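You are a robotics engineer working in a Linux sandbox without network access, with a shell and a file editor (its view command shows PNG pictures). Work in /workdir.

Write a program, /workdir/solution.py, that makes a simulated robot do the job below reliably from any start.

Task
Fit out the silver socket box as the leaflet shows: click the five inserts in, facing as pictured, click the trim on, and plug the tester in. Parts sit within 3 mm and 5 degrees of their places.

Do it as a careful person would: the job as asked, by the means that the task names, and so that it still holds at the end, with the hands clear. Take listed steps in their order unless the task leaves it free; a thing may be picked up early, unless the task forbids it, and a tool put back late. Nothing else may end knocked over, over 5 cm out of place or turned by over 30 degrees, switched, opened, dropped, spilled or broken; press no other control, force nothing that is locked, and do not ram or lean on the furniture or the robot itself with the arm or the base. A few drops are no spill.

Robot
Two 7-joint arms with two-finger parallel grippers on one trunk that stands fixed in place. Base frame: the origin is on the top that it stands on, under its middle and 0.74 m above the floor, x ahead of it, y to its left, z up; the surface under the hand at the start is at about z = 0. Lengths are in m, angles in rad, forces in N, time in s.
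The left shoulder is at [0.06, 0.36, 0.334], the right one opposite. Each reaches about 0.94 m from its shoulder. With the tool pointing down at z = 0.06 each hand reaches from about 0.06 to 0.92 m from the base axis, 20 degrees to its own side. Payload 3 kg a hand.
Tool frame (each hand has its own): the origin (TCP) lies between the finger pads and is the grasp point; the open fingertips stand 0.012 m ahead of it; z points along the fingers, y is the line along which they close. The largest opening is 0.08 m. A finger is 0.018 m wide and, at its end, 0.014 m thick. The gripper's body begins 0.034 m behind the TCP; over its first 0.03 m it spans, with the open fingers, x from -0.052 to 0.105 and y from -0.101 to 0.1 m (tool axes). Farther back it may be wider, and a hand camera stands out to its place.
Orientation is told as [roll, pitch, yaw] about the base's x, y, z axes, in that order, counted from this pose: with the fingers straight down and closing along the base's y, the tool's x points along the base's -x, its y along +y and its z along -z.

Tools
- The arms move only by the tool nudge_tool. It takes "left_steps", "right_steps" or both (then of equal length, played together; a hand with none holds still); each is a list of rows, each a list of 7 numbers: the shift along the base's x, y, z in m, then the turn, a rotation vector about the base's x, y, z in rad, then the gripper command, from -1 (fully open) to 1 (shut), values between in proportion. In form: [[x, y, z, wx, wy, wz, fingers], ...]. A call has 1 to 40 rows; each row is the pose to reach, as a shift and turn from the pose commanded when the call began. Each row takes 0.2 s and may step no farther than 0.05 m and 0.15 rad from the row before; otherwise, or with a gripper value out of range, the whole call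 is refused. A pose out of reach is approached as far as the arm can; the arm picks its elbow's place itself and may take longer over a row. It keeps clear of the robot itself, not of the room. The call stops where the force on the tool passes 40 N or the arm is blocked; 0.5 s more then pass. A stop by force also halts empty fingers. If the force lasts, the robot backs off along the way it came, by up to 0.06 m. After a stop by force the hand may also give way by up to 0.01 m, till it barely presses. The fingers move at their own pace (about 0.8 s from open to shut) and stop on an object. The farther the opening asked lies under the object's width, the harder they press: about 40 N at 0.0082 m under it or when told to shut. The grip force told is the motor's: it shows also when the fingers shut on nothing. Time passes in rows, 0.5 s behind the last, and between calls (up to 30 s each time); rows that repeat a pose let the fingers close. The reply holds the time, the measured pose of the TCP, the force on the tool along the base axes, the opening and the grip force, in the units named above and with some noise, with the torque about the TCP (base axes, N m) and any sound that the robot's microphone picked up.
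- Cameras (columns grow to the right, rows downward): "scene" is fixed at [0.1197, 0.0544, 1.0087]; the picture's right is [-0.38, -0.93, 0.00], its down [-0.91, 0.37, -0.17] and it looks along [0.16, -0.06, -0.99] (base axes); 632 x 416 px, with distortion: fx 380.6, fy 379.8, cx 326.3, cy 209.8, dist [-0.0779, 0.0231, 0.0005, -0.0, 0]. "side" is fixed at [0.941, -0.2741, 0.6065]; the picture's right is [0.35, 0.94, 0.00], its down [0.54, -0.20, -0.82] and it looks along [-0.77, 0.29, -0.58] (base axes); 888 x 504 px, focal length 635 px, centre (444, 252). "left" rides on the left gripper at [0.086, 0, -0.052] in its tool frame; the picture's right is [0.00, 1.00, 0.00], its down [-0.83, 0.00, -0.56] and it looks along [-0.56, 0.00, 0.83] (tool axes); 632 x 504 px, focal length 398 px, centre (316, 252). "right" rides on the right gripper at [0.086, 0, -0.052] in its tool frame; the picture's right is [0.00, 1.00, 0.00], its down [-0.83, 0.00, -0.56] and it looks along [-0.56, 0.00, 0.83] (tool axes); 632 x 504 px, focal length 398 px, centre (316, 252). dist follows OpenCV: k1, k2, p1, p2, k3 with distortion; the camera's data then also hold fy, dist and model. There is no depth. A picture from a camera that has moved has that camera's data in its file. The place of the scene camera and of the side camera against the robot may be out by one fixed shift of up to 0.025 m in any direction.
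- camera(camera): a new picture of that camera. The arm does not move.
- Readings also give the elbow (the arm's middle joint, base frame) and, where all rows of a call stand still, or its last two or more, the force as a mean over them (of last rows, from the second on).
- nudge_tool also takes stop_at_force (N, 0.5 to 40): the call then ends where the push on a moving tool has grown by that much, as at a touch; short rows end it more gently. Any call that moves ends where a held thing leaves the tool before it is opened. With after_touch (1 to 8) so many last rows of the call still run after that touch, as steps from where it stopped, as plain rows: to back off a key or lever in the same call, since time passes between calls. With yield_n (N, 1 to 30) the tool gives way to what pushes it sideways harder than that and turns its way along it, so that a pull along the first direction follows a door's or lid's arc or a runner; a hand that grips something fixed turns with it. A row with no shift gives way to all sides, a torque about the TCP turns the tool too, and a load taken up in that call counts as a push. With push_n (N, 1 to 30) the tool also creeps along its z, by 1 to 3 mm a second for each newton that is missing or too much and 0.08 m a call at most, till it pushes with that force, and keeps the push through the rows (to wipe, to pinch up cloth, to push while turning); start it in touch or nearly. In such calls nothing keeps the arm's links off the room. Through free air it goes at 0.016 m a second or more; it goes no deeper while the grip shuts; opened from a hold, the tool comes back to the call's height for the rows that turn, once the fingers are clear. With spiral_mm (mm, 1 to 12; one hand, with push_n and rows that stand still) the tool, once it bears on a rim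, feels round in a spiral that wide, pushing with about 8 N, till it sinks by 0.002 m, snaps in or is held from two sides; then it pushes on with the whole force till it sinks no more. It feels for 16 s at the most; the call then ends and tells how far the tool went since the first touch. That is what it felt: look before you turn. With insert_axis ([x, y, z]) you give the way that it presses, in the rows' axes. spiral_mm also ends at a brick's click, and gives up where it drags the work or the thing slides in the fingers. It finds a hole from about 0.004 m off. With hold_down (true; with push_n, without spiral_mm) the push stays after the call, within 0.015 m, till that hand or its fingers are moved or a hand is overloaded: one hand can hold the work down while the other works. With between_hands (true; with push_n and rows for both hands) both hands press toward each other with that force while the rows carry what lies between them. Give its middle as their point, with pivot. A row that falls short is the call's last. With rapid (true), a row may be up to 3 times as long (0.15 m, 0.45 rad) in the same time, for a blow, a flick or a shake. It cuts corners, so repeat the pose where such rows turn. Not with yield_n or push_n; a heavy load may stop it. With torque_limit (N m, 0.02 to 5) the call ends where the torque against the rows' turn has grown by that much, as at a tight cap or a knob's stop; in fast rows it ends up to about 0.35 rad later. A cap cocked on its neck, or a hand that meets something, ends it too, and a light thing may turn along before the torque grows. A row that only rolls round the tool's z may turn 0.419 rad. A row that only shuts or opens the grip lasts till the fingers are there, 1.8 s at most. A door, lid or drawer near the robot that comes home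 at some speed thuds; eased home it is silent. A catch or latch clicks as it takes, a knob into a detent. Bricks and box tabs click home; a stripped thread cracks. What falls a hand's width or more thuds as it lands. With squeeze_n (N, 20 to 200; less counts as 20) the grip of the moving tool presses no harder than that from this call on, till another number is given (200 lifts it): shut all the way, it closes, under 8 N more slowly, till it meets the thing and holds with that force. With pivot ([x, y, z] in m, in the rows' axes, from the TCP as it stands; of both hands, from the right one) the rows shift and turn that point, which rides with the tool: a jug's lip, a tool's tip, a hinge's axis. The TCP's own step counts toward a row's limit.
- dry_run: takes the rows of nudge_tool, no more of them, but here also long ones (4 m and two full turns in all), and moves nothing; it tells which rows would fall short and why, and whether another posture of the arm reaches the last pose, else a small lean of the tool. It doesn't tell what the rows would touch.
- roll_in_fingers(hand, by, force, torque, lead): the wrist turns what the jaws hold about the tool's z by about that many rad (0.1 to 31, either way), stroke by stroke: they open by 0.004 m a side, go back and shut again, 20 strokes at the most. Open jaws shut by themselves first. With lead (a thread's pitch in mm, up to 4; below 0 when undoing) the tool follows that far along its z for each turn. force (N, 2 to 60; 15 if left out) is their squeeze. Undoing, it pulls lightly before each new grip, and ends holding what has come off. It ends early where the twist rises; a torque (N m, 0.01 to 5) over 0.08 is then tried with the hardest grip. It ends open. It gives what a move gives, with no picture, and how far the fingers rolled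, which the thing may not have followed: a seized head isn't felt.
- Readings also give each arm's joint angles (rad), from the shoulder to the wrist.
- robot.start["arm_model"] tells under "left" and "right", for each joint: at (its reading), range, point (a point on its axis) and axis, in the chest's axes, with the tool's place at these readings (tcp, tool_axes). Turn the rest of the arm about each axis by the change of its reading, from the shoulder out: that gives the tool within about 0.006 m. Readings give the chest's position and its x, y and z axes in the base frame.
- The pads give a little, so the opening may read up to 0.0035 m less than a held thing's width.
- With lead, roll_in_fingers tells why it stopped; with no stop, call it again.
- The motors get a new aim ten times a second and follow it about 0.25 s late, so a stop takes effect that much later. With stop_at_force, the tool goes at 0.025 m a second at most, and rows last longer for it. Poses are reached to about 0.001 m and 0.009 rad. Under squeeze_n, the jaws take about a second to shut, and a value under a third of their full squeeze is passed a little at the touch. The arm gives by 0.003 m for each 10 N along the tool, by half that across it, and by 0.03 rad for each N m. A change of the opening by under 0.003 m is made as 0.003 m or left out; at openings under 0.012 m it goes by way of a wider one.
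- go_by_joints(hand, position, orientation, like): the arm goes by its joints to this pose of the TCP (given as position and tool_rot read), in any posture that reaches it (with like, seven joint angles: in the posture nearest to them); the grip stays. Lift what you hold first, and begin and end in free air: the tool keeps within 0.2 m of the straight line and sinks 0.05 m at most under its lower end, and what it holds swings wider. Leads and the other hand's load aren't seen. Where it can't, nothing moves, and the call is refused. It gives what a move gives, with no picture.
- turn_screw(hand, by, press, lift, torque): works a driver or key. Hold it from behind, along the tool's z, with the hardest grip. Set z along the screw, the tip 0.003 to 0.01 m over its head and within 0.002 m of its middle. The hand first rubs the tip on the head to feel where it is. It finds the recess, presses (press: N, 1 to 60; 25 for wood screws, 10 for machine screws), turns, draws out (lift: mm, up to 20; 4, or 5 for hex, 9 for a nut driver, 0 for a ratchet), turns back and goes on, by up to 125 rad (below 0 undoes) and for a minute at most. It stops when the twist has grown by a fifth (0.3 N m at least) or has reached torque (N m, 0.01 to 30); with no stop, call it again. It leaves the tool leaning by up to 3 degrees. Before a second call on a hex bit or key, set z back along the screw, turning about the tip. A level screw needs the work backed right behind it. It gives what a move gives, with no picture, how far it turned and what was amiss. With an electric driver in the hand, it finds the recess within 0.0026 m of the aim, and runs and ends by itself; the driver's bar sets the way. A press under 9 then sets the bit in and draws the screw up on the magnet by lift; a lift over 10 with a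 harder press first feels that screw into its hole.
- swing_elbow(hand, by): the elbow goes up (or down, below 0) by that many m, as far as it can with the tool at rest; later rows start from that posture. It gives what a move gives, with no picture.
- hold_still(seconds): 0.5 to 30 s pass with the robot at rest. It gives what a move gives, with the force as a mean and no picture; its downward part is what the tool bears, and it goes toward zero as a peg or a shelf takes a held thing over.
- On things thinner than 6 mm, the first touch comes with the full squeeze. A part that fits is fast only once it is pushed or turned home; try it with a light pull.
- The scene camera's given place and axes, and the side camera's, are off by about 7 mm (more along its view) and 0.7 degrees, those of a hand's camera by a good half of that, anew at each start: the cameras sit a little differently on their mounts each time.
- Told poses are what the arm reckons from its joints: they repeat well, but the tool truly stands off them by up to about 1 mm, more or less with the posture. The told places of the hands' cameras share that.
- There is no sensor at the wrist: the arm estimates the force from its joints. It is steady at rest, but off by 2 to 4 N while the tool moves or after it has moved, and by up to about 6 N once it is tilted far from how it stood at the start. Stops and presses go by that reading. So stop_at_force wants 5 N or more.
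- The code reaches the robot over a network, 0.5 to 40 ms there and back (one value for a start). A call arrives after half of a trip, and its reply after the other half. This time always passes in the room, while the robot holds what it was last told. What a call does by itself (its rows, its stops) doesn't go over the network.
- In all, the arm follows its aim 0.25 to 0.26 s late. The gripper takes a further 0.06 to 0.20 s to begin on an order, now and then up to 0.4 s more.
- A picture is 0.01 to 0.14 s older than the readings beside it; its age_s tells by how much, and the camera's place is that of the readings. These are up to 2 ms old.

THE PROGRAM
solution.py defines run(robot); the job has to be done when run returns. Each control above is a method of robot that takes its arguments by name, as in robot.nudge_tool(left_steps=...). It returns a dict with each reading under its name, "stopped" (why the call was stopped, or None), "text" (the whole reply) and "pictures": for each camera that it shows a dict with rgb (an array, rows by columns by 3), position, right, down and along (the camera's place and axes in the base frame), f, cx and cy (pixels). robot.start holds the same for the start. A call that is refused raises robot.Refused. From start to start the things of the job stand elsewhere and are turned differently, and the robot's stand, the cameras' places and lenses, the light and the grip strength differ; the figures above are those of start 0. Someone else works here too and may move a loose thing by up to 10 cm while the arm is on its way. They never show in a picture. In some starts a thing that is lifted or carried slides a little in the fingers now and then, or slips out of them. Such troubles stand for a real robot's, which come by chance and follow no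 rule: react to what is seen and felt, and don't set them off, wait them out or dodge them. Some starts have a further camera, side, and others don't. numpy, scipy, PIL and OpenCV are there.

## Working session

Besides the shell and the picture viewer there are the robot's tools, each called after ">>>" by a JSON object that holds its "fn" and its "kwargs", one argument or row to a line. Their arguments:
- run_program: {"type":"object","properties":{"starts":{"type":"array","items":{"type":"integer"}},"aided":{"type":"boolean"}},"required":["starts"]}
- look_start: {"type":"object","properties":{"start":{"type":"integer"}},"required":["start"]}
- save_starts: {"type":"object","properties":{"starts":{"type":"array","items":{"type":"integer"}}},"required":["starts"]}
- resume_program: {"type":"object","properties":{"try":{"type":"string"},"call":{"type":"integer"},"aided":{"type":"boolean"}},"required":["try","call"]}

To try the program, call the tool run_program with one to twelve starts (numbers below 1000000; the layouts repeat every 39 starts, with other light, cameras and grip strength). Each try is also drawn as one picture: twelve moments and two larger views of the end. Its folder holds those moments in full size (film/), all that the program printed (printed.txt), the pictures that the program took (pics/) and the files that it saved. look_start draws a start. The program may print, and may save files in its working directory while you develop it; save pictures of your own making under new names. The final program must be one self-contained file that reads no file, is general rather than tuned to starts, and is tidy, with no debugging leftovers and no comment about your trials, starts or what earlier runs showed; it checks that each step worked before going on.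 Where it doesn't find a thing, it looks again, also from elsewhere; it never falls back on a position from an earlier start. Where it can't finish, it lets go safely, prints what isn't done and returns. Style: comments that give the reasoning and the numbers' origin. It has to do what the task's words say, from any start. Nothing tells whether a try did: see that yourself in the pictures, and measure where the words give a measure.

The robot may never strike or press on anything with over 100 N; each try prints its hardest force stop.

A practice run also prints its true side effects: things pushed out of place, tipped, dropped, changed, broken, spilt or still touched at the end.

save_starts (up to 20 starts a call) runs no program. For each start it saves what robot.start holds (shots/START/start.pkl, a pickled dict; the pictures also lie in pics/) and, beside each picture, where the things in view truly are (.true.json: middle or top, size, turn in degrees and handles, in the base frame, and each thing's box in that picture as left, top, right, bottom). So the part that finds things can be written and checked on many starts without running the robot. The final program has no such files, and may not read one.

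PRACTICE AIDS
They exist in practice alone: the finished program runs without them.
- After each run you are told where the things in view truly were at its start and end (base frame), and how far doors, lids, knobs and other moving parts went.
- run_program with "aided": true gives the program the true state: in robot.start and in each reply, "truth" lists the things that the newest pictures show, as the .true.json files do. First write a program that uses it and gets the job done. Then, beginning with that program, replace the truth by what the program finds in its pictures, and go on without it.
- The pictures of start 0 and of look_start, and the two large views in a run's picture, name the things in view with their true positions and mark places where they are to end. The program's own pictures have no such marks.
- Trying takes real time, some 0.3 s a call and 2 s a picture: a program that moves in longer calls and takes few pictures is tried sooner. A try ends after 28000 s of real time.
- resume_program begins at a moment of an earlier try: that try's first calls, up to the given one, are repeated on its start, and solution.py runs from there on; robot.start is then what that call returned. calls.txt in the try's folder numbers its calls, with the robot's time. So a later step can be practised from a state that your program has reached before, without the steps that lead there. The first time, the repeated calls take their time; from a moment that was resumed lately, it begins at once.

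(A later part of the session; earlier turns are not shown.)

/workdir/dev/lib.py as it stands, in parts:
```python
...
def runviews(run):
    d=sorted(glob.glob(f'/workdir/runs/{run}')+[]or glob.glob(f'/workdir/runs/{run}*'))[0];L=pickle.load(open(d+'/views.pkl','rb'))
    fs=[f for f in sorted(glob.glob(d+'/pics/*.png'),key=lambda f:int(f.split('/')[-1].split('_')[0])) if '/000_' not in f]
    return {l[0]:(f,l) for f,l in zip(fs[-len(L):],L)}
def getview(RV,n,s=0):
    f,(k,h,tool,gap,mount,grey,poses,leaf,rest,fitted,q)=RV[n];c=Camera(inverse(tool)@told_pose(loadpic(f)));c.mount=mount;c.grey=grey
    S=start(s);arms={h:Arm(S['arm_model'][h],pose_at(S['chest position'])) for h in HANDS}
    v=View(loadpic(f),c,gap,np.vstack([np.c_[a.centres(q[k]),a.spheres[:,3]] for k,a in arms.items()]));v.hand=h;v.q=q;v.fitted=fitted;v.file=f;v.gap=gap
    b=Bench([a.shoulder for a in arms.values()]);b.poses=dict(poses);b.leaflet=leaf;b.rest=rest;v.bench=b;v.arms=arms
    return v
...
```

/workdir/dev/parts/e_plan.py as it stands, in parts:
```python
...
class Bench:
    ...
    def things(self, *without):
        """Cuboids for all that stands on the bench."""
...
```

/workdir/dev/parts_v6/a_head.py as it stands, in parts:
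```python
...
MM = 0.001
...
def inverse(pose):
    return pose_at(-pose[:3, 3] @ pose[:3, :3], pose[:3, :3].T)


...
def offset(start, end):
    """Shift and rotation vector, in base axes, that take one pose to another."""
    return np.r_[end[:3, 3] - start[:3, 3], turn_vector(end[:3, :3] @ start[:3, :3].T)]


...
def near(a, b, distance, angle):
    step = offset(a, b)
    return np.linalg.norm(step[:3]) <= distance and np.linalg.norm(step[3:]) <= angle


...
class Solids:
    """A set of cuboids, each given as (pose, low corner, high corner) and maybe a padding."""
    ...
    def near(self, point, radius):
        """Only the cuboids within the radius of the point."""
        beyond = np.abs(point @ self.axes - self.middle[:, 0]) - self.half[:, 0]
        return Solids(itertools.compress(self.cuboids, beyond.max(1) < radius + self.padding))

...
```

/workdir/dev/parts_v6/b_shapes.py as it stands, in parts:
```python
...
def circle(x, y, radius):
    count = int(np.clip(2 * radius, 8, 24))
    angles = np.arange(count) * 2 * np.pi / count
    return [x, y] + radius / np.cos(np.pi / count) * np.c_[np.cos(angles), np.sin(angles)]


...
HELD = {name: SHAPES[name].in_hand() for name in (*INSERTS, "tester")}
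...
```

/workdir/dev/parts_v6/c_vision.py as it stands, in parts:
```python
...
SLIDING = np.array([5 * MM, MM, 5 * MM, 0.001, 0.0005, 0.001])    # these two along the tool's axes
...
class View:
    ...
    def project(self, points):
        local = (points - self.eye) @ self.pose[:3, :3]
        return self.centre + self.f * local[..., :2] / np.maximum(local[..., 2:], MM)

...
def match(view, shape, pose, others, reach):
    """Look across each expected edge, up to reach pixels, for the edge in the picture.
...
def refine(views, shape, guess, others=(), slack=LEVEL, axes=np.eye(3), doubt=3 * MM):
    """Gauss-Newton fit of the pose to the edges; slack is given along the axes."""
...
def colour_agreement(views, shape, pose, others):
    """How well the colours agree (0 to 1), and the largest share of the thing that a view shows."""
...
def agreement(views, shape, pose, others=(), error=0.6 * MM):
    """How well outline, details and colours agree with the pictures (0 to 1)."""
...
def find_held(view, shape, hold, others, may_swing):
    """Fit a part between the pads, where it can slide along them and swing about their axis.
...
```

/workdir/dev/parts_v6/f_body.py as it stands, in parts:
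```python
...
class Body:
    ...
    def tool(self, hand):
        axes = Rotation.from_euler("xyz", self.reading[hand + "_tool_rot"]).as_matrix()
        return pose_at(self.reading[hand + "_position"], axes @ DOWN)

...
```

```bash
cd /workdir && cat dev/ctx.sh; sh dev/ctx.sh 044_start3905 "does not lie as it did" 25 130 | cut -c1-220
```

```text
#!/bin/sh
# ctx.sh run pattern before after [count]
grep -v ' camera \|true socket box\|true trim rest\|true keypad' /workdir/runs/$1*/log.txt | grep -B$3 -A$4 -m${5:-1} "$2" | sed 's/stopped in row \([0-9]*\) ([a-z]* hand): the force on the tool changed.*tool got/TOUCH r\1/; s/; the commanded pose is now the measured one//; s/  */ /g; s/(0.[0-9]s)//' | cut -c1-170
box_in [ 0.4 0.4 0.2 0.1 -0. -0.2] 
refit green insert 0.98 [250. 70.6 32.2 0. 0. -89.8] d[ 0.1 0. 1.2 0. -0. 0. ] 
refit green insert 0.49 [250. 76.7 32.2 -0. 0. -89.7] d[ 0.1 6.1 -4.7 0. 0. 0.1] 
find_seated green insert 0.98 [250. 70.5 32.2 -0. 0. -89.8] d[0.1 0. 1.2 0. 0. 0. ] 
 #186 t397 nudge r [250.5 70.5 123.2] [ 0.1 0.1 90. ] F [-0.3 2.4 -1. ] gap 53.0 
 #187 t398 nudge r [250.1 71. 93. ] [-0.2 -0.2 90. ] F [ 2.4 -0.1 2.2] gap 53.0 
 #188 t401 nudge r [250.4 70.9 58.7] [-0.2 -0.2 90. ] F [ 0.9 2. -0.7] gap 53.0 
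 #189 t403 nudge r [250.1 71. 58.7] [ 0.1 0.2 90. ] F [ 0.5 0.1 -0.7] gap 43.7 
 #190 t409 nudge r [250.2 71.2 56. ] [ 0.1 0.1 90. ] F [2.3 0.6 0.5] gap 43.7 TOUCH r28 HEARD snap 
 #191 t410 nudge r [250.2 71.2 55.9] [ 0.1 0.1 90. ] F [2.5 0.5 0.3] gap 52.6 
 #192 t413 nudge r [249.9 70.6 116. ] [ 0.1 0. 90. ] F [-0.1 0.8 -3. ] gap 52.6 
 #193 t414 go_by r [250.3 67.8 120.6] [ 0. 4.4 90. ] F [ 1.7 3.8 -1.5] gap 52.6 dq 0.00
 #194 t415 nudge r [250.3 67.8 120.5] [ 0. 4.4 90. ] F [ 1.7 3.6 -1.6] gap 80.0 
box_in [ 0.1 0.5 0.2 -0. 0. -0.1] 
refit green insert 0.97 [249.8 70.5 30.9 -0. 0. -89.8] d[-0.1 0. -0.1 0. 0. -0. ] 
refit green insert 0.97 [249.8 70.5 30.9 -0. 0. -89.8] d[-0.3 -0. -1.4 0. 0. -0. ] 
find_seated green insert 0.98 [249.8 70.5 30.8 0. 0. -89.8] d[-0.1 0. -0.2 0. -0. -0. ] 
===== trim
next_move trim right take [ 350. 86.5 26.1 -180. -0. -96.7] goal [249.5 174.5 46. 0. 0. 90.2] slack 0.003 open 0.074 
 #196 t417 go_by r [350.7 86.1 100.9] [ 0.2 0. 83.6] F [ 0.9 1.9 -0.4] gap 80.0 dq 0.03
refit trim 0.95 [349.8 86.2 16.2 -0. -0.1 83.4] d[-0.2 -0.3 0.1 0.1 -0. 0. ] 
 #198 t419 nudge r [350. 86.4 101.2] [ 0. -0.1 83.3] F [-0.1 0.7 -0.2] gap 73.7 
 #199 t421 nudge r [350.1 86.6 61.4] [ 0. -0.1 83.3] F [0.4 2.6 0.1] gap 73.7 
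 #200 t424 nudge r [349.5 85.7 25.5] [ 0. 0. 83.3] F [0.3 1. 0.4] gap 73.7 
find_held trim 0.66 d[ 5.3 -0.6 -0.5 0. 0. 0. ] 
TROUBLE it does not lie as it did
 #202 t428 nudge r [349.4 85.5 85.6] [ 0. -0.1 83.3] F [-0.5 1.3 -3.7] gap 73.7 
 #203 t430 go_by r [349.7 54.2 250.2] [-0.2 14. 89.8] F [ 2.5 2.8 -1.9] gap 73.7 dq 0.01
 #204 t431 nudge r [349.7 54.3 250.7] [-0.1 14.1 89.9] F [ 1.8 1.4 -3.3] gap 80.0 
refit trim 0.94 [349.9 86.6 16.2 0. 0.1 83.4] d[ 0. 0.1 -0.3 -0.1 0. 0. ] 
refit trim 0.00 [347.7 35.6 46.1 0. 0. 83.3] d[-0.9 -0.9 -7.8 0. 0. -0.3] 
find trim 0.94 [349.9 86.6 16.2 0. 0.1 83.4] (2.9s)
refit trim 0.46 [250.4 175.6 45.2 5.4 0.2 -90.2] d[ 0.8 1. -0.8 0.2 -5.4 -0.4] 
find_seated trim 0.50 [250.4 175.6 45.2 5.4 0.2 -90.2] d[ 0.8 1. -0.8 0.2 -5.4 -0.4] 
next_move trim right take [ 349.9 86.7 26.2 -180. 0.1 83.4] goal [249.5 174.5 46. 0. 0. 90.2] slack 0.003 open 0.074 
 #206 t440 go_by r [349.9 86.6 100.8] [ 0. 0.2 -96.6] F [ 1.4 1.1 -1.5] gap 80.0 dq 0.02
refit trim 0.96 [350. 86.7 16.2 0. 0.1 83.3] d[ 0.1 0.1 0. -0. 0. -0. ] 
 #208 t441 nudge r [349.9 86.6 100.7] [ 0. 0.2 -96.7] F [ 1.4 1.1 -1.6] gap 73.7 
 #209 t443 nudge r [350.3 86.4 61.5] [ -0.3 -0.3 -96.7] F [ 0.1 0.1 -0.4] gap 73.7 
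 #210 t446 nudge r [349.9 87.1 26. ] [ 0.4 -0.3 -96.6] F [ 0.6 3.2 -0.7] gap 73.7 
find_held trim 0.61 d[ 0. 0.2 -0.2 0. 0. 0.1] 
 #212 t448 nudge r [349.8 87.1 26. ] [ 0.4 -0.2 -96.6] F [ 0.6 3.3 -0.2] gap 56.9 
 #213 t456 nudge r [249.7 174.4 82.2] [ -0.3 0.2 -89.7] F [ 1.7 -0.4 -0.4] gap 56.9 
find_held trim 0.58 d[-5.9 -0.2 -0.1 0. 0. 0. ] (1.2s)
box_in [ 0.7 0.6 0.4 0. -0. -0.2] 
 #215 t459 nudge r [249.8 180.8 66.7] [ 0. -0.2 -89.7] F [1.1 1.5 0. ] gap 56.9 
find_held trim 0.55 d[-0. 0. -0. -0. -0. -0.] (1.1s)
box_in [ 0.4 1.2 0.4 0.1 -0. -0.3] 
 #217 t461 nudge r [250.4 181.5 66.9] [ 0. -0.2 -89.7] F [ 0.5 0.3 -1.6] gap 56.9 
 #218 t462 nudge r [250.3 181.3 67.1] [ 0.3 0.1 -90.1] F [ 2.5 1.3 -1.4] gap 56.9 
 #219 t462 nudge r [250.1 181.4 67.3] [ 0.2 0.1 -90.1] F [ 2.4 1.4 -1.1] gap 56.9 
 #220 t464 nudge r [249.6 182.1 64. ] [ 0.3 -0.1 -90.1] F [0.8 1.7 1.1] gap 56.9 TOUCH r7 
 #221 t469 nudge r [249.5 183.4 64.1] [ 0.5 0.2 -90.1] F [1.1 0.1 6.7] gap 56.9 
 #222 t470 nudge r [248.9 182.8 64.1] [ 0.5 0.2 -90. ] F [ 1.6 2. -0.3] gap 56.9 TOUCH r4 
 #223 t475 nudge r [248.4 184.2 63.9] [ 0.6 0.1 -90. ] F [-0.6 1.1 6.6] gap 56.9 
 #224 t476 nudge r [248. 183.4 63.9] [ 0.6 0.1 -90. ] F [1.2 1.9 0.1] gap 56.9 TOUCH r4 
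 #225 t477 nudge r [248.8 183.4 79.2] [ 0.1 0.1 -90. ] F [ 1. 2.2 -2.7] gap 56.9 
find_held trim 0.52 d[ 0. -0. -0. -0. 0. 0.] (1.2s)
box_in [ 0.6 0.8 0.6 0.1 -0. -0.2] 
 #227 t480 nudge r [250.2 181. 67.6] [ 0.1 0.1 -90. ] F [1.4 1.9 0. ] gap 56.9 
find_held trim 0.57 d[ 0. -0.1 0.1 0. -0. -0. ] (1.3s)
box_in [ 0.6 1.2 0.6 -0. -0. -0.2] 
 #229 t482 nudge r [250.1 181. 67.6] [ 0.1 0. -90. ] F [1.4 1.9 0. ] gap 56.9 
 #230 t483 nudge r [250.1 181. 67.6] [ 0.1 0. -90. ] F [1.4 1.9 0. ] gap 56.9 
 #231 t483 nudge r [250.1 181. 67.6] [ 0.1 0. -90. ] F [ 1.4 1.9 -0.1] gap 56.9 
 #232 t484 nudge r [250. 182.2 67.4] [ 0.1 0. -90. ] F [ 1.9 0.2 -1.1] gap 56.9 
 #233 t485 nudge r [250.1 182.2 67.4] [ 0.1 0. -90. ] F [ 1.9 0.2 -1.1] gap 56.9 
 #234 t486 nudge r [250.1 182.2 67.4] [ 0.1 0. -90. ] F [ 2. 0.1 -1.1] gap 56.9 
 #235 t488 nudge r [250. 181.6 64.4] [ 0.2 0. -90. ] F [ 1.9 2. -0.1] gap 56.9 TOUCH r7 
 #236 t492 nudge r [250.5 181.8 64.4] [ 0.3 -0.2 -90. ] F [ 1.3 -0.8 5.9] gap 56.9 
 #237 t494 nudge r [249.9 181.1 64.3] [ 0.5 -0.2 -90. ] F [ 0.7 2.1 -0.9] gap 56.9 TOUCH r4 
 #238 t498 nudge r [250.4 181.3 64.4] [ 0.3 -0.1 -90.1] F [1.4 1.7 5.4] gap 56.9 
 #239 t499 nudge r [250.2 180.7 64. ] [ 0.5 -0.1 -90.1] F [ 1.3 1.2 -1. ] gap 56.9 TOUCH r4 
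 #240 t501 nudge r [250.2 179.6 78.6] [ 0.1 -0.4 -89.6] F [ 0.4 2.3 -2.8] gap 56.9 
find_held trim 0.51 d[ 4.3 -0. -0.1 0. 0. 0. ] (1.5s)
box_in [ 0.5 0.9 0.7 0. -0. -0.2] 
 #242 t503 nudge r [249.4 177.7 67.3] [ -0.2 -0.1 -90.1] F [ 1.1 1.5 -0.9] gap 56.9 
find_held trim 0.59 d[ 7.3 0. -0. 0. -0. -0. ] (1.3s)
box_in [ 0.7 0.8 0.3 0. -0. -0.2] 
 #244 t506 nudge r [250.9 169.5 67.5] [ 0.2 0.3 -90.1] F [-1.2 2.7 -1.1] gap 56.9 
 #245 t507 nudge r [251.1 169.3 67.1] [ 0.1 0.3 -90.1] F [-1.2 3.4 -1.7] gap 56.9 
 #246 t507 nudge r [249.6 169.4 66.8] [ 0.2 0.3 -90.1] F [ 1.5 1.7 -3. ] gap 56.9 
 #247 t508 nudge r [250.6 169.1 67. ] [ 0.5 -0.1 -89.6] F [ 2.2 4.2 -2.1] gap 56.9 
 #248 t509 nudge r [249.8 170. 66.5] [ 0. 0. -89.9] F [ 0.9 1.5 -0.2] gap 56.9 
 #249 t510 nudge r [251.2 169.9 67.6] [ 0. 0. -89.9] F [ 0.6 -0.2 -2.8] gap 56.9 
 #250 t510 nudge r [250.6 169.1 67.5] [ 0. 0. -89.9] F [ 0.6 3.4 -1.1] gap 56.9 
 #251 t512 nudge r [250.8 169.6 64.1] [ 0.3 -0.1 -90. ] F [ 2.7 -0.4 -0.9] gap 56.9 TOUCH r7 
 #252 t517 nudge r [251.3 171.2 64.2] [ 0.5 0.1 -89.9] F [0.8 1.9 4.6] gap 56.9 
 #253 t518 nudge r [250.5 170.7 63.9] [ 0.8 0.2 -89.9] F [ 0.8 2.6 -0.2] gap 56.9 TOUCH r4 
 #254 t522 nudge r [250.2 173. 63.2] [ 0.4 0.2 -89.7] F [2.5 4.7 3.8] gap 56.9 
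 #255 t524 nudge r [250. 172.7 63.6] [ 0.5 0.4 -89.7] F [1.2 4.1 1.3] gap 56.9 TOUCH r3 
 #256 t525 nudge r [250.4 171. 77.9] [ 0.2 0. -90.2] F [ 2.6 -0.6 -3.6] gap 56.9 
TROUBLE it does not enter its seat
 #257 t533 nudge r [349.9 87.4 35.8] [ 0.2 -0.4 -96.2] F [ 1.1 0.8 -0.7] gap 56.9 
 #258 t534 nudge r [349.6 86.5 26.3] [ 0.5 0.1 -96.7] F [2.4 2.4 1.1] gap 56.9 
 #259 t535 nudge r [349.6 86.5 26.4] [ 0.5 0. -96.7] F [ 1.6 1.9 -0.7] gap 65.9 
 #260 t538 nudge r [349.2 86.2 86.2] [ 0.5 0. -96.7] F [ 1.3 2.1 -2.7] gap 65.9 
 #261 t540 go_by r [372.1 109.1 250.4] [ 0. 14.4 -135.3] F [-0.5 2.7 -2.9] gap 65.9 dq 0.05
 #262 t542 nudge r [372.1 109.3 250.7] [ 0.1 14.4 -135.2] F [ 1.8 2.8 -1.3] gap 80.0 
refit trim 0.94 [349.4 86.2 16.1 0. 0. 83.3] d[-0. -0.1 -0.2 0. -0.1 -0. ] 
refit trim 0.08 [359.3 100.1 43.7 0. 0.1 83.2] d[ -3.7 -3.9 -10. -0.2 -0. 0.1] 
find trim 0.94 [349.4 86.2 16.1 0. 0. 83.3] (2.9s)
refit trim 0.43 [254.5 174.1 51.1 7.2 0.2 -90.4] d[ 4.9 -0.4 5.1 0.2 -7.2 -0.6] 
find_seated trim 0.45 [254.5 174.1 51.1 7.2 0.2 -90.4] d[ 4.9 -0.4 5.1 0.2 -7.2 -0.6] 
next_move trim right take [ 349.3 85.4 26. -180. -15. 83.3] goal [249.5 174.5 46. 0. 0. 90.2] slack 0.003 open 0.074 
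 #264 t547 go_by r [346.5 66.7 98. ] [ 0.1 14.9 -96.7] F [2.1 1.9 0.3] gap 80.0 dq 0.04
refit trim 0.96 [349.9 86.5 16.2 0. 0.1 83.4] d[ 0.5 0.3 0.1 -0. -0. 0.1] 
 #266 t549 nudge r [346.6 66.3 97.7] [ 0.1 14.9 -96.5] F [ 2.4 0.7 -0.4] gap 73.7 
 #267 t551 nudge r [349. 76.3 60.5] [ 0.1 14.9 -96.5] F [ 0.2 -1.4 0.7] gap 73.7 
 #268 t554 nudge r [350. 86.1 26.3] [ -0.3 15.2 -96.6] F [-0.1 0.7 -0.7] gap 73.7 
find_held trim 0.87 d[-0.3 0. 0.3 -0. -0. 0.1] 
 #270 t555 nudge r [350. 86.1 26.4] [ -0.3 15.2 -97. ] F [ 2. 0.7 -1. ] gap 56.9 
 #271 t563 nudge r [249.4 174.2 81.9] [ -0.1 14.7 -89.9] F [ 3.2 2.3 -1.9] gap 56.9 
find_held trim 0.67 d[-0.1 -0.2 0. 0.1 -0. -0.2] (1.1s)
box_in [ 0.5 0.6 0.1 0.1 -0. -0.2] 
 #273 t566 nudge r [250.1 174.4 67. ] [ 0.2 15. -89.8] F [ 2.6 0.4 -0.3] gap 56.9 
find_held trim 0.71 d[-0. 0.1 -0. 0. -0. -0.2] 
box_in [ 0.6 0.6 0.2 0. 0. -0.5] 
 #275 t567 nudge r [250.2 174.3 67. ] [ -0.1 15.3 -90.4] F [ 1.5 1.9 -0.3] gap 56.9 
 #276 t567 nudge r [250.1 174.6 67.2] [ 0. 15.2 -90.2] F [ 0.6 3.3 -1.6] gap 56.9 
 #277 t568 nudge r [250.1 174.6 67.2] [ 0. 15.2 -90.2] F [ 0.5 3.2 -1.6] gap 56.9 
 #278 t569 nudge r [250. 174.6 67. ] [ 0. 15.2 -90.7] F [ 0.9 1.7 -2. ] gap 56.9 
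 #279 t570 nudge r [250.1 174.6 67. ] [ 0. 15.2 -90.7] F [ 0.9 1.7 -2. ] gap 56.9 
 #280 t572 nudge r [250.3 175.3 57.8] [ -0.2 15.1 -90.6] F [ 2.4 -2.7 1.3] gap 56.9 
 #281 t574 nudge r [250.2 175.2 57.8] [ -0.3 15.2 -90.7] F [ 1.1 -0.3 -3.9] gap 65.9 
 #282 t576 nudge r [250.2 158.8 114.4] [ 0.1 14.8 -90.6] F [ 2.4 1. -3.6] gap 65.9 
 #283 t578 go_by r [249.4 174.7 118.3] [ 0. 0. -89.9] F [ 2.2 -0.3 -3.1] gap 65.9 dq 0.01
 #284 t579 nudge r [249.4 174.7 118.2] [ 0.1 0. -89.9] F [ 2.4 -0.3 -2.9] gap 80.0 
box_in [ 0.7 0.3 -0.1 -0.2 -0. -0.3] 
refit trim 0.94 [249.4 174.4 47.4 0. 0.2 -89.9] d[-0.1 -0.1 1.4 0.2 -0. -0.2] 
refit trim 0.94 [249.4 174.4 47.4 -0. -0.2 90.1] d[-0.1 -0.1 -0.1 0.2 -0. -0.2] 
find_seated trim 0.94 [249.4 174.8 47.3 0. -0. 90.1] d[ -0.1 0.3 1.3 0. -0. 179.9] 
 #286 t581 nudge r [249.4 174.7 118.2] [ 0.1 0. -89.9] F [ 2.4 -0.3 -2.9] gap 65.9 
 #287 t583 nudge r [250.2 174.9 93. ] [ 0.1 0. -89.9] F [-1.2 1. 0.8] gap 65.9 
 #288 t586 nudge r [250.2 175. 58.7] [ -0.3 -0.4 -89.9] F [-1.1 1.3 -0.1] gap 65.9 
 #289 t587 nudge r [250.4 174.9 58.6] [ -0.3 -0.3 -89.9] F [-1.1 1.3 -0.2] gap 56.9 
 #290 t594 nudge r [250.1 174.9 56.4] [ -0.1 -0.2 -90. ] F [-0.3 0.8 0. ] gap 56.9 TOUCH r29 HEARD snap 
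 #291 t595 nudge r [250.1 174.9 56.5] [ -0.2 -0.5 -90. ] F [ 0.8 2.1 -0.2] gap 65.9 
 #292 t598 nudge r [250.5 174.9 116.4] [ -0.2 -0.5 -90. ] F [ 0.8 3.2 -3.1] gap 65.9 
 #293 t599 go_by r [249.6 212.7 195.9] [ 0. 4.3 -89.9] F [ 0.5 1.9 -2.3] gap 65.9 dq 0.01
 #294 t600 nudge r [249.6 212.7 195.9] [ 0. 4.3 -89.9] F [ 0.3 1.5 -2.8] gap 80.0 
box_in [ 0.4 0.2 0.4 -0.1 0. -0.3] 
refit trim 0.96 [249.5 174. 46.6 -0. 0.2 -89.9] d[-0. -0.5 0.6 0.2 0. -0.1] 
refit trim 0.96 [249.5 174. 46.6 0. -0.2 90.1] d[ 0.1 -0.8 -0.7 0.2 0. 0. ] 
find_seated trim 0.96 [249.5 174.3 46.8 0. 0. -89.8] d[-0. -0.2 0.8 0. -0. -0.1] 
===== tester
next_move tester right take [ 93.7 4.2 27.9 180. -45. -136.8] goal [ 310. -160. 17.8 90. 0. -45. ] slack 0 open 0.056 (2.5s)
 #296 t604 go_by r [261.3 162.4 236.5] [ 1. 1.9 -89.4] F [ 0.5 3. -0.5] gap 80.0 dq 0.02
 #297 t610 go_by r [132.3 40.1 80.7] [ 0.3 45.1 43.4] F [ 3. 4.4 -1.3] gap 80.0 dq 0.05
refit tester 0.81 [ 93.5 3.9 17.8 90. -0. -46.1] d[-0.1 -0.2 0. -0. -0. 0.7] 
 #299 t612 nudge r [132.4 40.3 80.9] [-0.1 45.1 43.1] F [ 3. 4.2 -1.7] gap 55.8 
 #300 t614 nudge r [110.9 21.4 52.5] [-0.1 45.1 43.6] F [ 2.9 4.4 -1.9] gap 55.8 
 #301 t617 nudge r [94. 4.3 28.1] [-0.1 45.1 44.1] F [ 1.3 3.6 -1.3] gap 55.8 
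find_held tester 0.85 d[ 1.4 -0.1 0.2 -0. -0. 0. ] 
 #303 t618 nudge r [94. 4.3 28.2] [-0.1 45.1 44.1] F [ 1.4 3.7 -1.2] gap 40.2 
 #304 t626 nudge r [ 310.6 -159.4 94.7] [ 0.2 44.9 45. ] F [ 1.3 5.4 -1.8] gap 40.2 
```

```bash
cd /workdir && for d in runs/041_* runs/043_* runs/044_*; do echo -n "$d: "; grep "find_held trim" $d/log.txt | sed 's/find_held trim *//; s/d\[ */ /' | awk '{printf "%s(%s) ", $1, $2}'; echo; done; cat dev/show.py
```

```text
runs/041_start117: 0.87(0.5) 0.88(-0.) 0.85(0.) 
runs/041_start119: 0.81(0.4) 0.82(-0.1) 0.82(0.) 
runs/041_start124: 0.76(0.5) 0.81(0.) 0.77(0.) 
runs/041_start128: 0.83(0.8) 0.87(-0.1) 0.81(-0.) 
runs/041_start129: 0.63(0.3) 0.73(0.1) 0.69(-0.) 
runs/041_start130: 0.83(-0.5) 0.85(0.1) 0.86(-0.) 
runs/041_start131: 0.34(-0.1) 0.21(1.) 0.89(0.1) 0.94(-0.) 0.81(-0.1) 0.86(0.1) 0.84(0.) 
runs/041_start132: 0.81(-0.1) 0.92(0.) 0.87(0.) 
runs/041_start133: 0.77(0.4) 0.89(-0.) 0.86(0.) 
runs/041_start134: 0.83(0.8) 0.85(-0.2) 0.80(0.) 
runs/041_start135: 0.83(0.5) 0.85(0.) 0.85(-0.) 
runs/041_start136: 0.84(0.5) 0.83(-0.1) 0.81(0.) 
runs/043_start137: 0.86(0.3) 0.92(-0.3) 0.87(0.) 
runs/043_start138: 0.85(1.2) 0.85(-0.1) 0.79(0.) 
runs/043_start139: 0.79(-0.4) 0.85(0.) 0.82(0.) 
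runs/043_start140: 0.82(-0.3) 0.89(-0.1) 0.85(0.) 
runs/043_start141: 0.85(-0.2) 0.85(0.2) 0.90(0.) 
runs/043_start142: 0.84(0.4) 0.87(0.1) 0.82(0.) 
runs/043_start143: 0.82(-0.) 0.82(-0.) 0.82(-0.) 
runs/043_start144: 0.81(0.2) 0.87(0.1) 0.81(-0.) 
runs/043_start3900: 0.78(0.2) 0.85(-0.8) 0.80(0.) 
runs/043_start3901: 0.74(-0.3) 0.76(-0.1) 0.79(-0.) 
runs/043_start3902: 0.84(-0.2) 0.89(-0.) 0.81(-0.) 
runs/043_start3903: 0.75(0.2) 0.83(0.) 0.84(-0.) 
runs/044_start3904: 0.76(0.4) 0.76(1.) 0.78(1.1) 0.89(-0.3) 0.80(0.1) 0.80(-0.1) 0.81(-0.1) 0.80(-0.) 
runs/044_start3905: 0.66(5.3) 0.61(0.) 0.58(-5.9) 0.55(-0.) 0.52(0.) 0.57(0.) 0.51(4.3) 0.59(7.3) 0.87(-0.3) 0.67(-0.1) 0.71(-0.) 
runs/044_start3906: 0.82(0.2) 0.86(-0.) 0.87(-0.) 
runs/044_start3907: 0.69(1.) 0.76(0.3) 0.77(0.) 
runs/044_start3908: 0.81(0.) 0.84(0.) 0.78(0.) 
runs/044_start3909: 0.84(-0.6) 0.74(0.1) 0.76(-0.) 
runs/044_start3910: 0.91(-0.) 0.88(0.4) 0.83(-0.) 
runs/044_start3911: 0.79(0.4) 0.69(0.) 0.74(0.) 
runs/044_start3912: 0.85(-0.8) 0.82(0.1) 0.79(0.) 
runs/044_start3913: 0.83(-0.3) 0.84(0.4) 0.82(-0.2) 0.83(0.) 
runs/044_start3914: 0.25(-4.2) 0.93(0.2) 0.83(-0.1) 0.84(0.2) 0.79(-0.) 
runs/044_start3915: 0.79(-0.7) 0.87(0.) 0.83(0.) 
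# show.py run n n n ... : raw views with the bench map overlaid
from lib import *
RV=runviews(sys.argv[1]);ims=[]
for a in sys.argv[2:]:
    if '_' in a: RV=runviews(a);continue
    v=getview(RV,int(a));ims.append(draw(v,[(n,p) for n,p in v.bench.poses.items()],k=1))
w=3 if len(ims)>4 else 2
while len(ims)%w: ims.append(ims[0]*0)
cv2.imwrite('../v/a.png',np.vstack([np.hstack(ims[k:k+w]) for k in range(0,len(ims),w)]))
```

```bash
cd /workdir && grep -n "camera" runs/044_start3905/log.txt | sed -n '/#201 \|#211 \|#214 \|#216 /p' | cut -c1-150; grep -B1 "find_held trim" runs/044_start3914/log.txt runs/041_start131/log.txt | grep camera | cut -c1-120; cat dev/lib.py; ls runs/044_start3905/pics | tail -30
```

```text
344:  #201 camera right
363:  #211 camera right
367:  #214 camera right
371:  #216 camera right
runs/044_start3914/log.txt-  #202 camera left
runs/044_start3914/log.txt-  #205 camera left
runs/044_start3914/log.txt-  #216 camera left
runs/044_start3914/log.txt-  #219 camera left
runs/044_start3914/log.txt-  #221 camera left
runs/041_start131/log.txt-  #190 camera left
runs/041_start131/log.txt-  #202 camera right
runs/041_start131/log.txt-  #213 camera left
runs/041_start131/log.txt-  #216 camera left
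runs/041_start131/log.txt-  #227 camera left
runs/041_start131/log.txt-  #230 camera left
runs/041_start131/log.txt-  #232 camera left
from common import *
import glob as _g
exec(compile(''.join(open(f).read() for f in sorted(_g.glob('/workdir/dev/parts/*.py'))),'/workdir/dev/all.py','exec'))
open('/workdir/dev/all.py','w').write(''.join(open(f).read() for f in sorted(_g.glob('/workdir/dev/parts/*.py'))))
CAM=pose_at(CAMERA_AT,turn(turn_vector(np.array([[0,1,0],[-.8268,0,-.5625],CAMERA_ALONG]).T)))
def mkview(f,cam,gap=.08):
    p=loadpic(f);told=pose_at(p['position'],turn(turn_vector(np.array([p['right'],p['down'],p['along']]).T)))
    v=View(p,cam,gap,np.zeros((0,4)));v.raw=p['rgb'];v.file=f;return v
TN={'red insert':'red breaker insert','white insert':'white socket insert','black insert':'black socket insert','blue insert':'blue charger insert','green insert':'green network insert','tester':'yellow socket tester','trim':'black trim frame','stand':'tester stand'}
def tpose(T,n):
    t=T.get(TN[n])
    if not t: return None
    R=turn(t['yaw']*DEG*Z)
    if n=='tester': R=R@turn(t['tilt']*DEG*X); return pose_at(t['centre']+R[:,2]*.01,R)
    return pose_at(t['centre'],R)
def err(n,a,b):
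    o=min([offset(b@pose_at(axes=turn(k*np.pi*Z)),a) for k in range(1+SHAPES[n].twofold)],key=lambda o:np.linalg.norm(o[3:]))
    return np.round(np.r_[o[:3]*1000,o[3:]/DEG],1)
def draw(v,items,k=2,crop=None,others=()):
    im=cv2.resize(np.clip(v.rgb[:,:,::-1]*150,0,255).astype(np.uint8),None,fx=k,fy=k,interpolation=cv2.INTER_CUBIC)
    for n,p in items:
        m=match(v,SHAPES[n],p,others,3)
        for uv,mi,tr in zip(v.project(m.edges['point']),m.miss,m.trust):
            cv2.circle(im,tuple(((uv+.5)*k-.5).round().astype(int).tolist()),1,(0,255,0) if tr>.5 and abs(mi)<1 else (0,255,255) if tr>.5 else (255,0,255),-1)
    if crop is not None:
        c=((v.project(items[0][1][:3,3])+.5)*k);im=cv2.getRectSubPix(im,(crop,crop),tuple(c.tolist()))
    return im[::-1,::-1]
def runviews(run):
    d=sorted(glob.glob(f'/workdir/runs/{run}')+[]or glob.glob(f'/workdir/runs/{run}*'))[0];L=pickle.load(open(d+'/views.pkl','rb'))
    fs=[f for f in sorted(glob.glob(d+'/pics/*.png'),key=lambda f:int(f.split('/')[-1].split('_')[0])) if '/000_' not in f]
    return {l[0]:(f,l) for f,l in zip(fs[-len(L):],L)}
def getview(RV,n,s=0):
    f,(k,h,tool,gap,mount,grey,poses,leaf,rest,fitted,q)=RV[n];c=Camera(inverse(tool)@told_pose(loadpic(f)));c.mount=mount;c.grey=grey
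    S=start(s);arms={h:Arm(S['arm_model'][h],pose_at(S['chest position'])) for h in HANDS}
    v=View(loadpic(f),c,gap,np.vstack([np.c_[a.centres(q[k]),a.spheres[:,3]] for k,a in arms.items()]));v.hand=h;v.q=q;v.fitted=fitted;v.file=f;v.gap=gap
    b=Bench([a.shoulder for a in arms.values()]);b.poses=dict(poses);b.leaflet=leaf;b.rest=rest;v.bench=b;v.arms=arms
    return v
def pp(T): return None if T is None else np.round(np.r_[T[:3,3]*1000,Rotation.from_matrix(T[:3,:3]).as_euler('xyz')/DEG],1)
300_right.json
300_right.png
305_right.json
305_right.png
308_right.json
308_right.png
310_right.json
310_right.png
321_right.json
321_right.png
332_right.json
332_right.png
335_right.json
335_right.png
340_right.json
340_right.png
343_right.json
343_right.png
353_left.json
353_left.png
357_left.json
357_left.png
361_left.json
361_left.png
363_left.json
363_left.png
373_right.json
373_right.png
384_right.json
384_right.png
```

```bash
cd /workdir/dev && python show.py 044_start3905 201 211 214 044_start3914 202 041_start131 190 202
```

```text
(no output)
```

View /workdir/v/a.png

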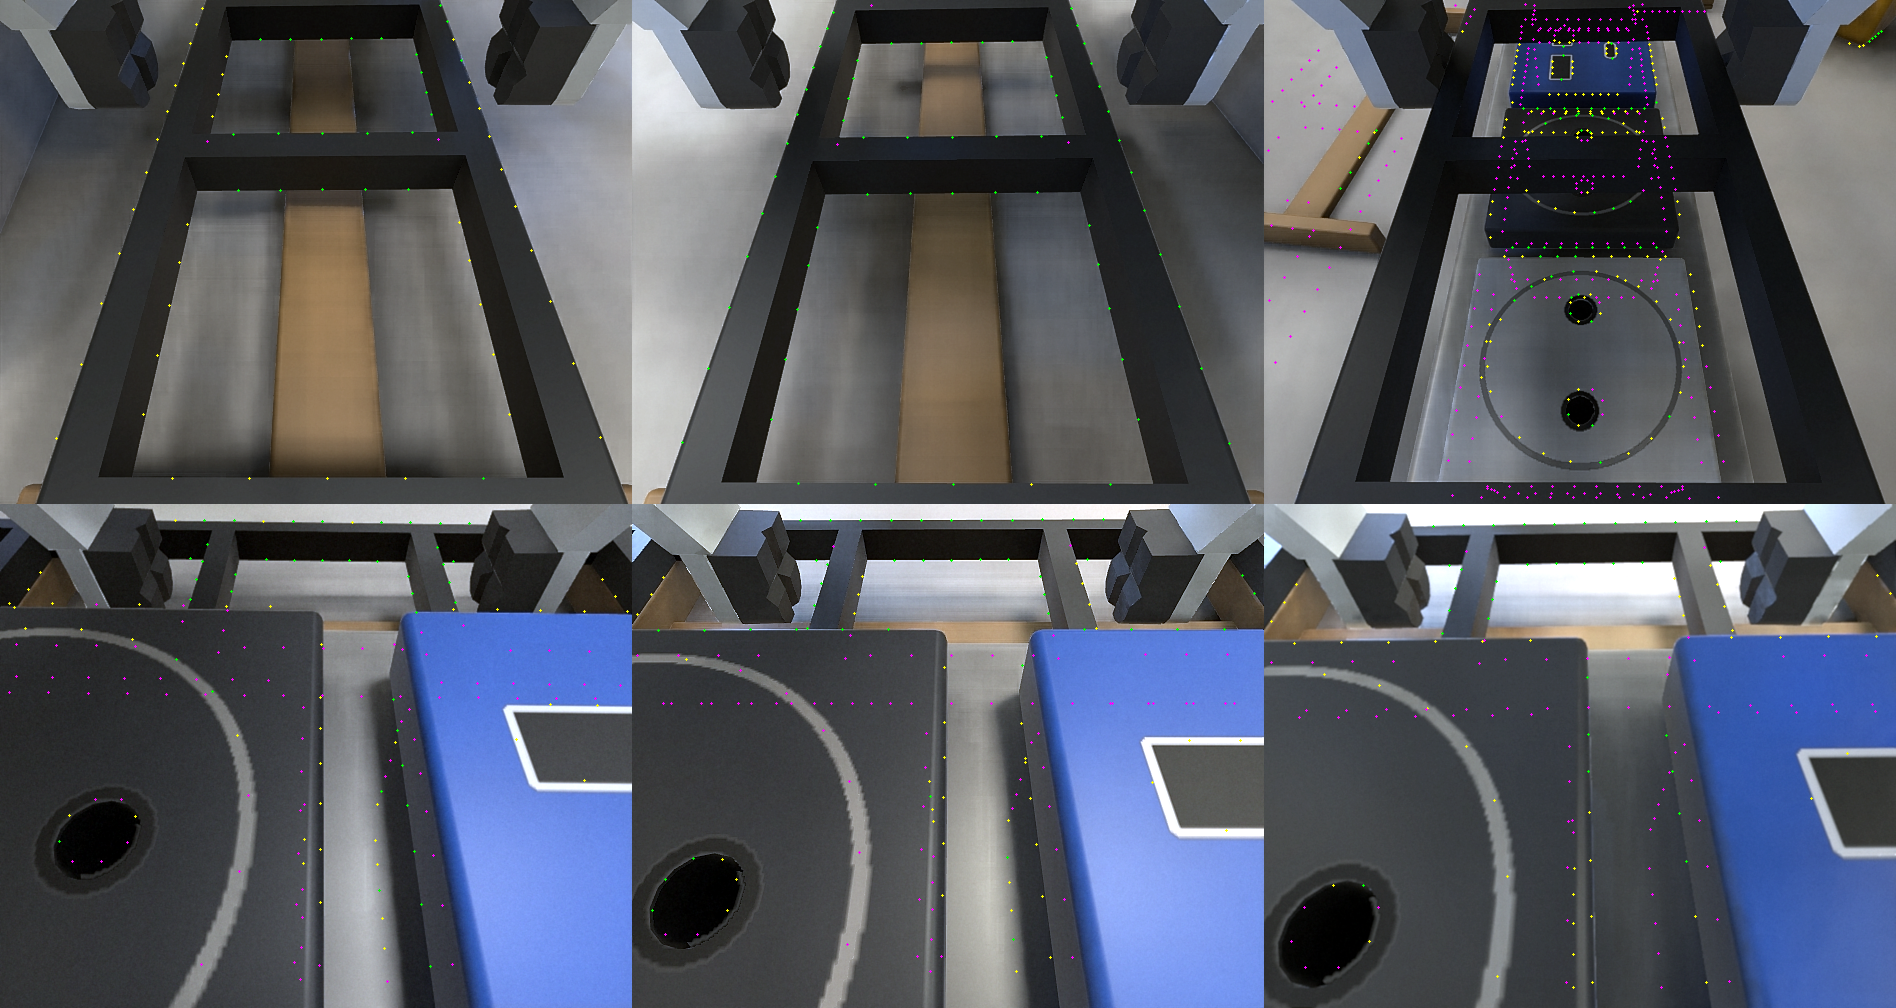

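```bash
cd /workdir/dev && cat > y1.py <<'E'
from lib import *
RV=runviews('044_start3905')
ims=[]
def dr(v,sh,p,others=()):
    im=np.clip(v.rgb[:,:,::-1]*250,0,255).astype(np.uint8).copy()
    tol=np.hypot(0.9,.25*MM*v.f/np.linalg.norm(p[:3,3]-v.eye))
    m=match(v,sh,p,others,2*tol)
    hit=m.trust*np.exp(-.5*(m.miss/tol)**2)
    print('   n',len(hit),'outline',hit[~m.edges['detail']].mean().round(2),(~m.edges['detail']).sum(),'detail',hit[m.edges['detail']].mean().round(2),m.edges['detail'].sum(),'col',colour_agreement([v],sh,p,others))
    for uv,h in zip(v.project(m.edges['point']),hit):
        cv2.circle(im,tuple(uv.round().astype(int).tolist()),2,(0,255,0) if h>.6 else (0,255,255) if h>.25 else (255,0,255),-1)
    return im[::-1,::-1]
v0=getview(RV,211);hold0=inverse(v0.bench.poses['trim'])@v0.tool
for n in (201,214):
    v=getview(RV,n);hold=inverse(v.bench.poses['trim'])@v.tool if n==201 else hold0
    others=Solids(v.bench.things('trim')).near(v.tool[:3,3],.1).cuboids
    f=find_held(v,HELD['trim'],hold,others,n!=201)
    k=v.tool@inverse(hold)
    r=refine([v],HELD['trim'],k,others,SLIDING,v.tool[:3,:3],MM).pose
    print(n,f.score,offset(k,f.pose)*1000,agreement([v],HELD['trim'],k,others,.25*MM),agreement([v],HELD['trim'],r,others,.25*MM))
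    ims+=[dr(v,HELD['trim'],r,others),dr(v,HELD['trim'],f.pose,others)]
cv2.imwrite('../v/a.png',np.vstack([np.hstack(ims[:2]),np.hstack(ims[2:])]))
E
python y1.py; ls; sed -n 1,60p w7.py
```

```text
201 0.6122748713763316 [ 0.2873  0.0687 -0.0254 -0.2501  0.0207 -0.4511] 0.4448566200244326 0.6120086453640495
   n 106 outline 0.93 66 detail 0.8 40 col (np.float64(1.0), np.float64(0.31657714481816257))
   n 106 outline 0.93 66 detail 0.8 40 col (np.float64(0.9999999999999998), np.float64(0.31656690172491014))
214 0.6143044456114675 [-0.1264 -0.1512  0.0918 -0.2082  0.1159  0.1923] 0.47843514425046463 0.6140702895717225
   n 100 outline 0.89 60 detail 0.74 40 col (np.float64(1.0), np.float64(0.3320544578639017))
   n 100 outline 0.89 60 detail 0.74 40 col (np.float64(1.0), np.float64(0.33206402409611707))
all.py
all2.sh
base0.py
blk.py
blk2.py
build.sh
c_before.py
cal0.pkl
common.py
ctx.sh
debug.py
dims.py
drop.py
e.py
e1.py
ed.py
exp1.py
exp2.py
exp_head.py
exp_tilt.py
held.py
kin0.py
lg.sh
lib.py
mkres.py
mont.py
o.txt
o1.txt
o2.txt
p1.txt
p2.txt
parts
parts_v1
parts_v2
parts_v3
parts_v4
parts_v5
parts_v6
plot.py
probe.py
reg.py
reg.txt
res.py
show.py
sn1.py
survey_prog.py
t1.py
t10.py
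t11.py
t12.py
t2.py
t3.py
t4.py
t5.py
t6.py
t7.py
t8.py
t9.py
u1.py
u2.py
u3.py
u4.py
u5.py
u6.py
u7.py
u8.py
unused.py
v1.py
v2.py
v3.py
v4.py
w1.py
w10.py
w2.py
w3.py
w4.py
w5.py
w6.py
w7.py
w8.py
w9.py
why.py
why2.py
why3.py
why4.py
why5.py
x1.py
x2.py
x3.py
x4.py
x5.py
x6.py
x7.py
x8.py
y1.py
y2.py
y3.py
y4.py
y5.py
y6.py
z1.py
z2.py
z3.py
z4.py
from w1 import *
def sequences(runs):
    for d in sorted(sum([glob.glob(f'/workdir/runs/{r}*') for r in runs],[])):
        run=d.split('/')[-1];RV=runviews(run);n=None;truth={};last={};cur=None
        for l in open(d+'/log.txt'):
            m=re.match(r'  #(\d+) camera',l)
            if m: n=int(m[1])
            m=re.match(r' +true (.*?) (\(.*)',l)
            if m: truth[m[1]]=eval(m[2])
            m=re.match(r'(?:refit|find) (.*?) (?:False )?(\d\.\d+) \[(.*?)\]',l)
            if m and float(m[2])>.5: a=np.array(m[3].split(),float);last[m[1]]=n,pose_at(a[:3]/1000,Rotation.from_euler('xyz',a[3:],degrees=True).as_matrix())
            if l.startswith(('next_move','make_room','=====')):
                if cur: yield cur
                cur=None
            m=re.match(r'find_held (.*?) (\d\.\d+)',l)
            if m:
                if m[1] not in last: continue
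                if cur is None: cur=dict(run=run,name=m[1],RV=RV,first=last[m[1]],views=[])
                cur['views'].append((n,truth.get(TN[m[1]]),float(m[2])))
        if cur: yield cur
def tilt(name,p): return np.degrees(np.arccos(np.clip(p[2,2],-1,1)))
if __name__=='__main__':
  E=[]
  for s in sequences(sys.argv[1:]):
    name=s['name'];v=getview(s['RV'],s['first'][0]);f=refit([v],SHAPES[name],s['first'][1],v.bench.things(name));pose=f.pose;hold=None;out=[];bad=0
    for n,t,sc in s['views']:
        v=getview(s['RV'],n);others=Solids(v.bench.things(name)).near(v.tool[:3,3],.1).cuboids
        held=hold is not None
        if hold is None: hold=inverse(pose)@v.tool
        f=find_held(v,HELD[name],hold,others,held);d=offset(inverse(hold),inverse(v.tool)@f.pose);hold=inverse(f.pose)@v.tool
        c=f.pose[:3,3]-(.01*f.pose[:3,2] if name=='tester' else 0);e=(c-t[:3])*1000;et=tilt(name,f.pose)-t[4]
        out.append(f'#{n} {sc:.2f}>{f.score:.2f} sw{d[4]/DEG:.1f} e{np.round(e,1)} et{et:.1f}');bad|=abs(et)>1.4 or abs(d[4])>DEG or f.score<.55;E.append([f.score-sc,abs(et)])
    if bad: print(s['run'],name,*out,sep=' | ')
  print(len(E),np.mean(E,0))
```

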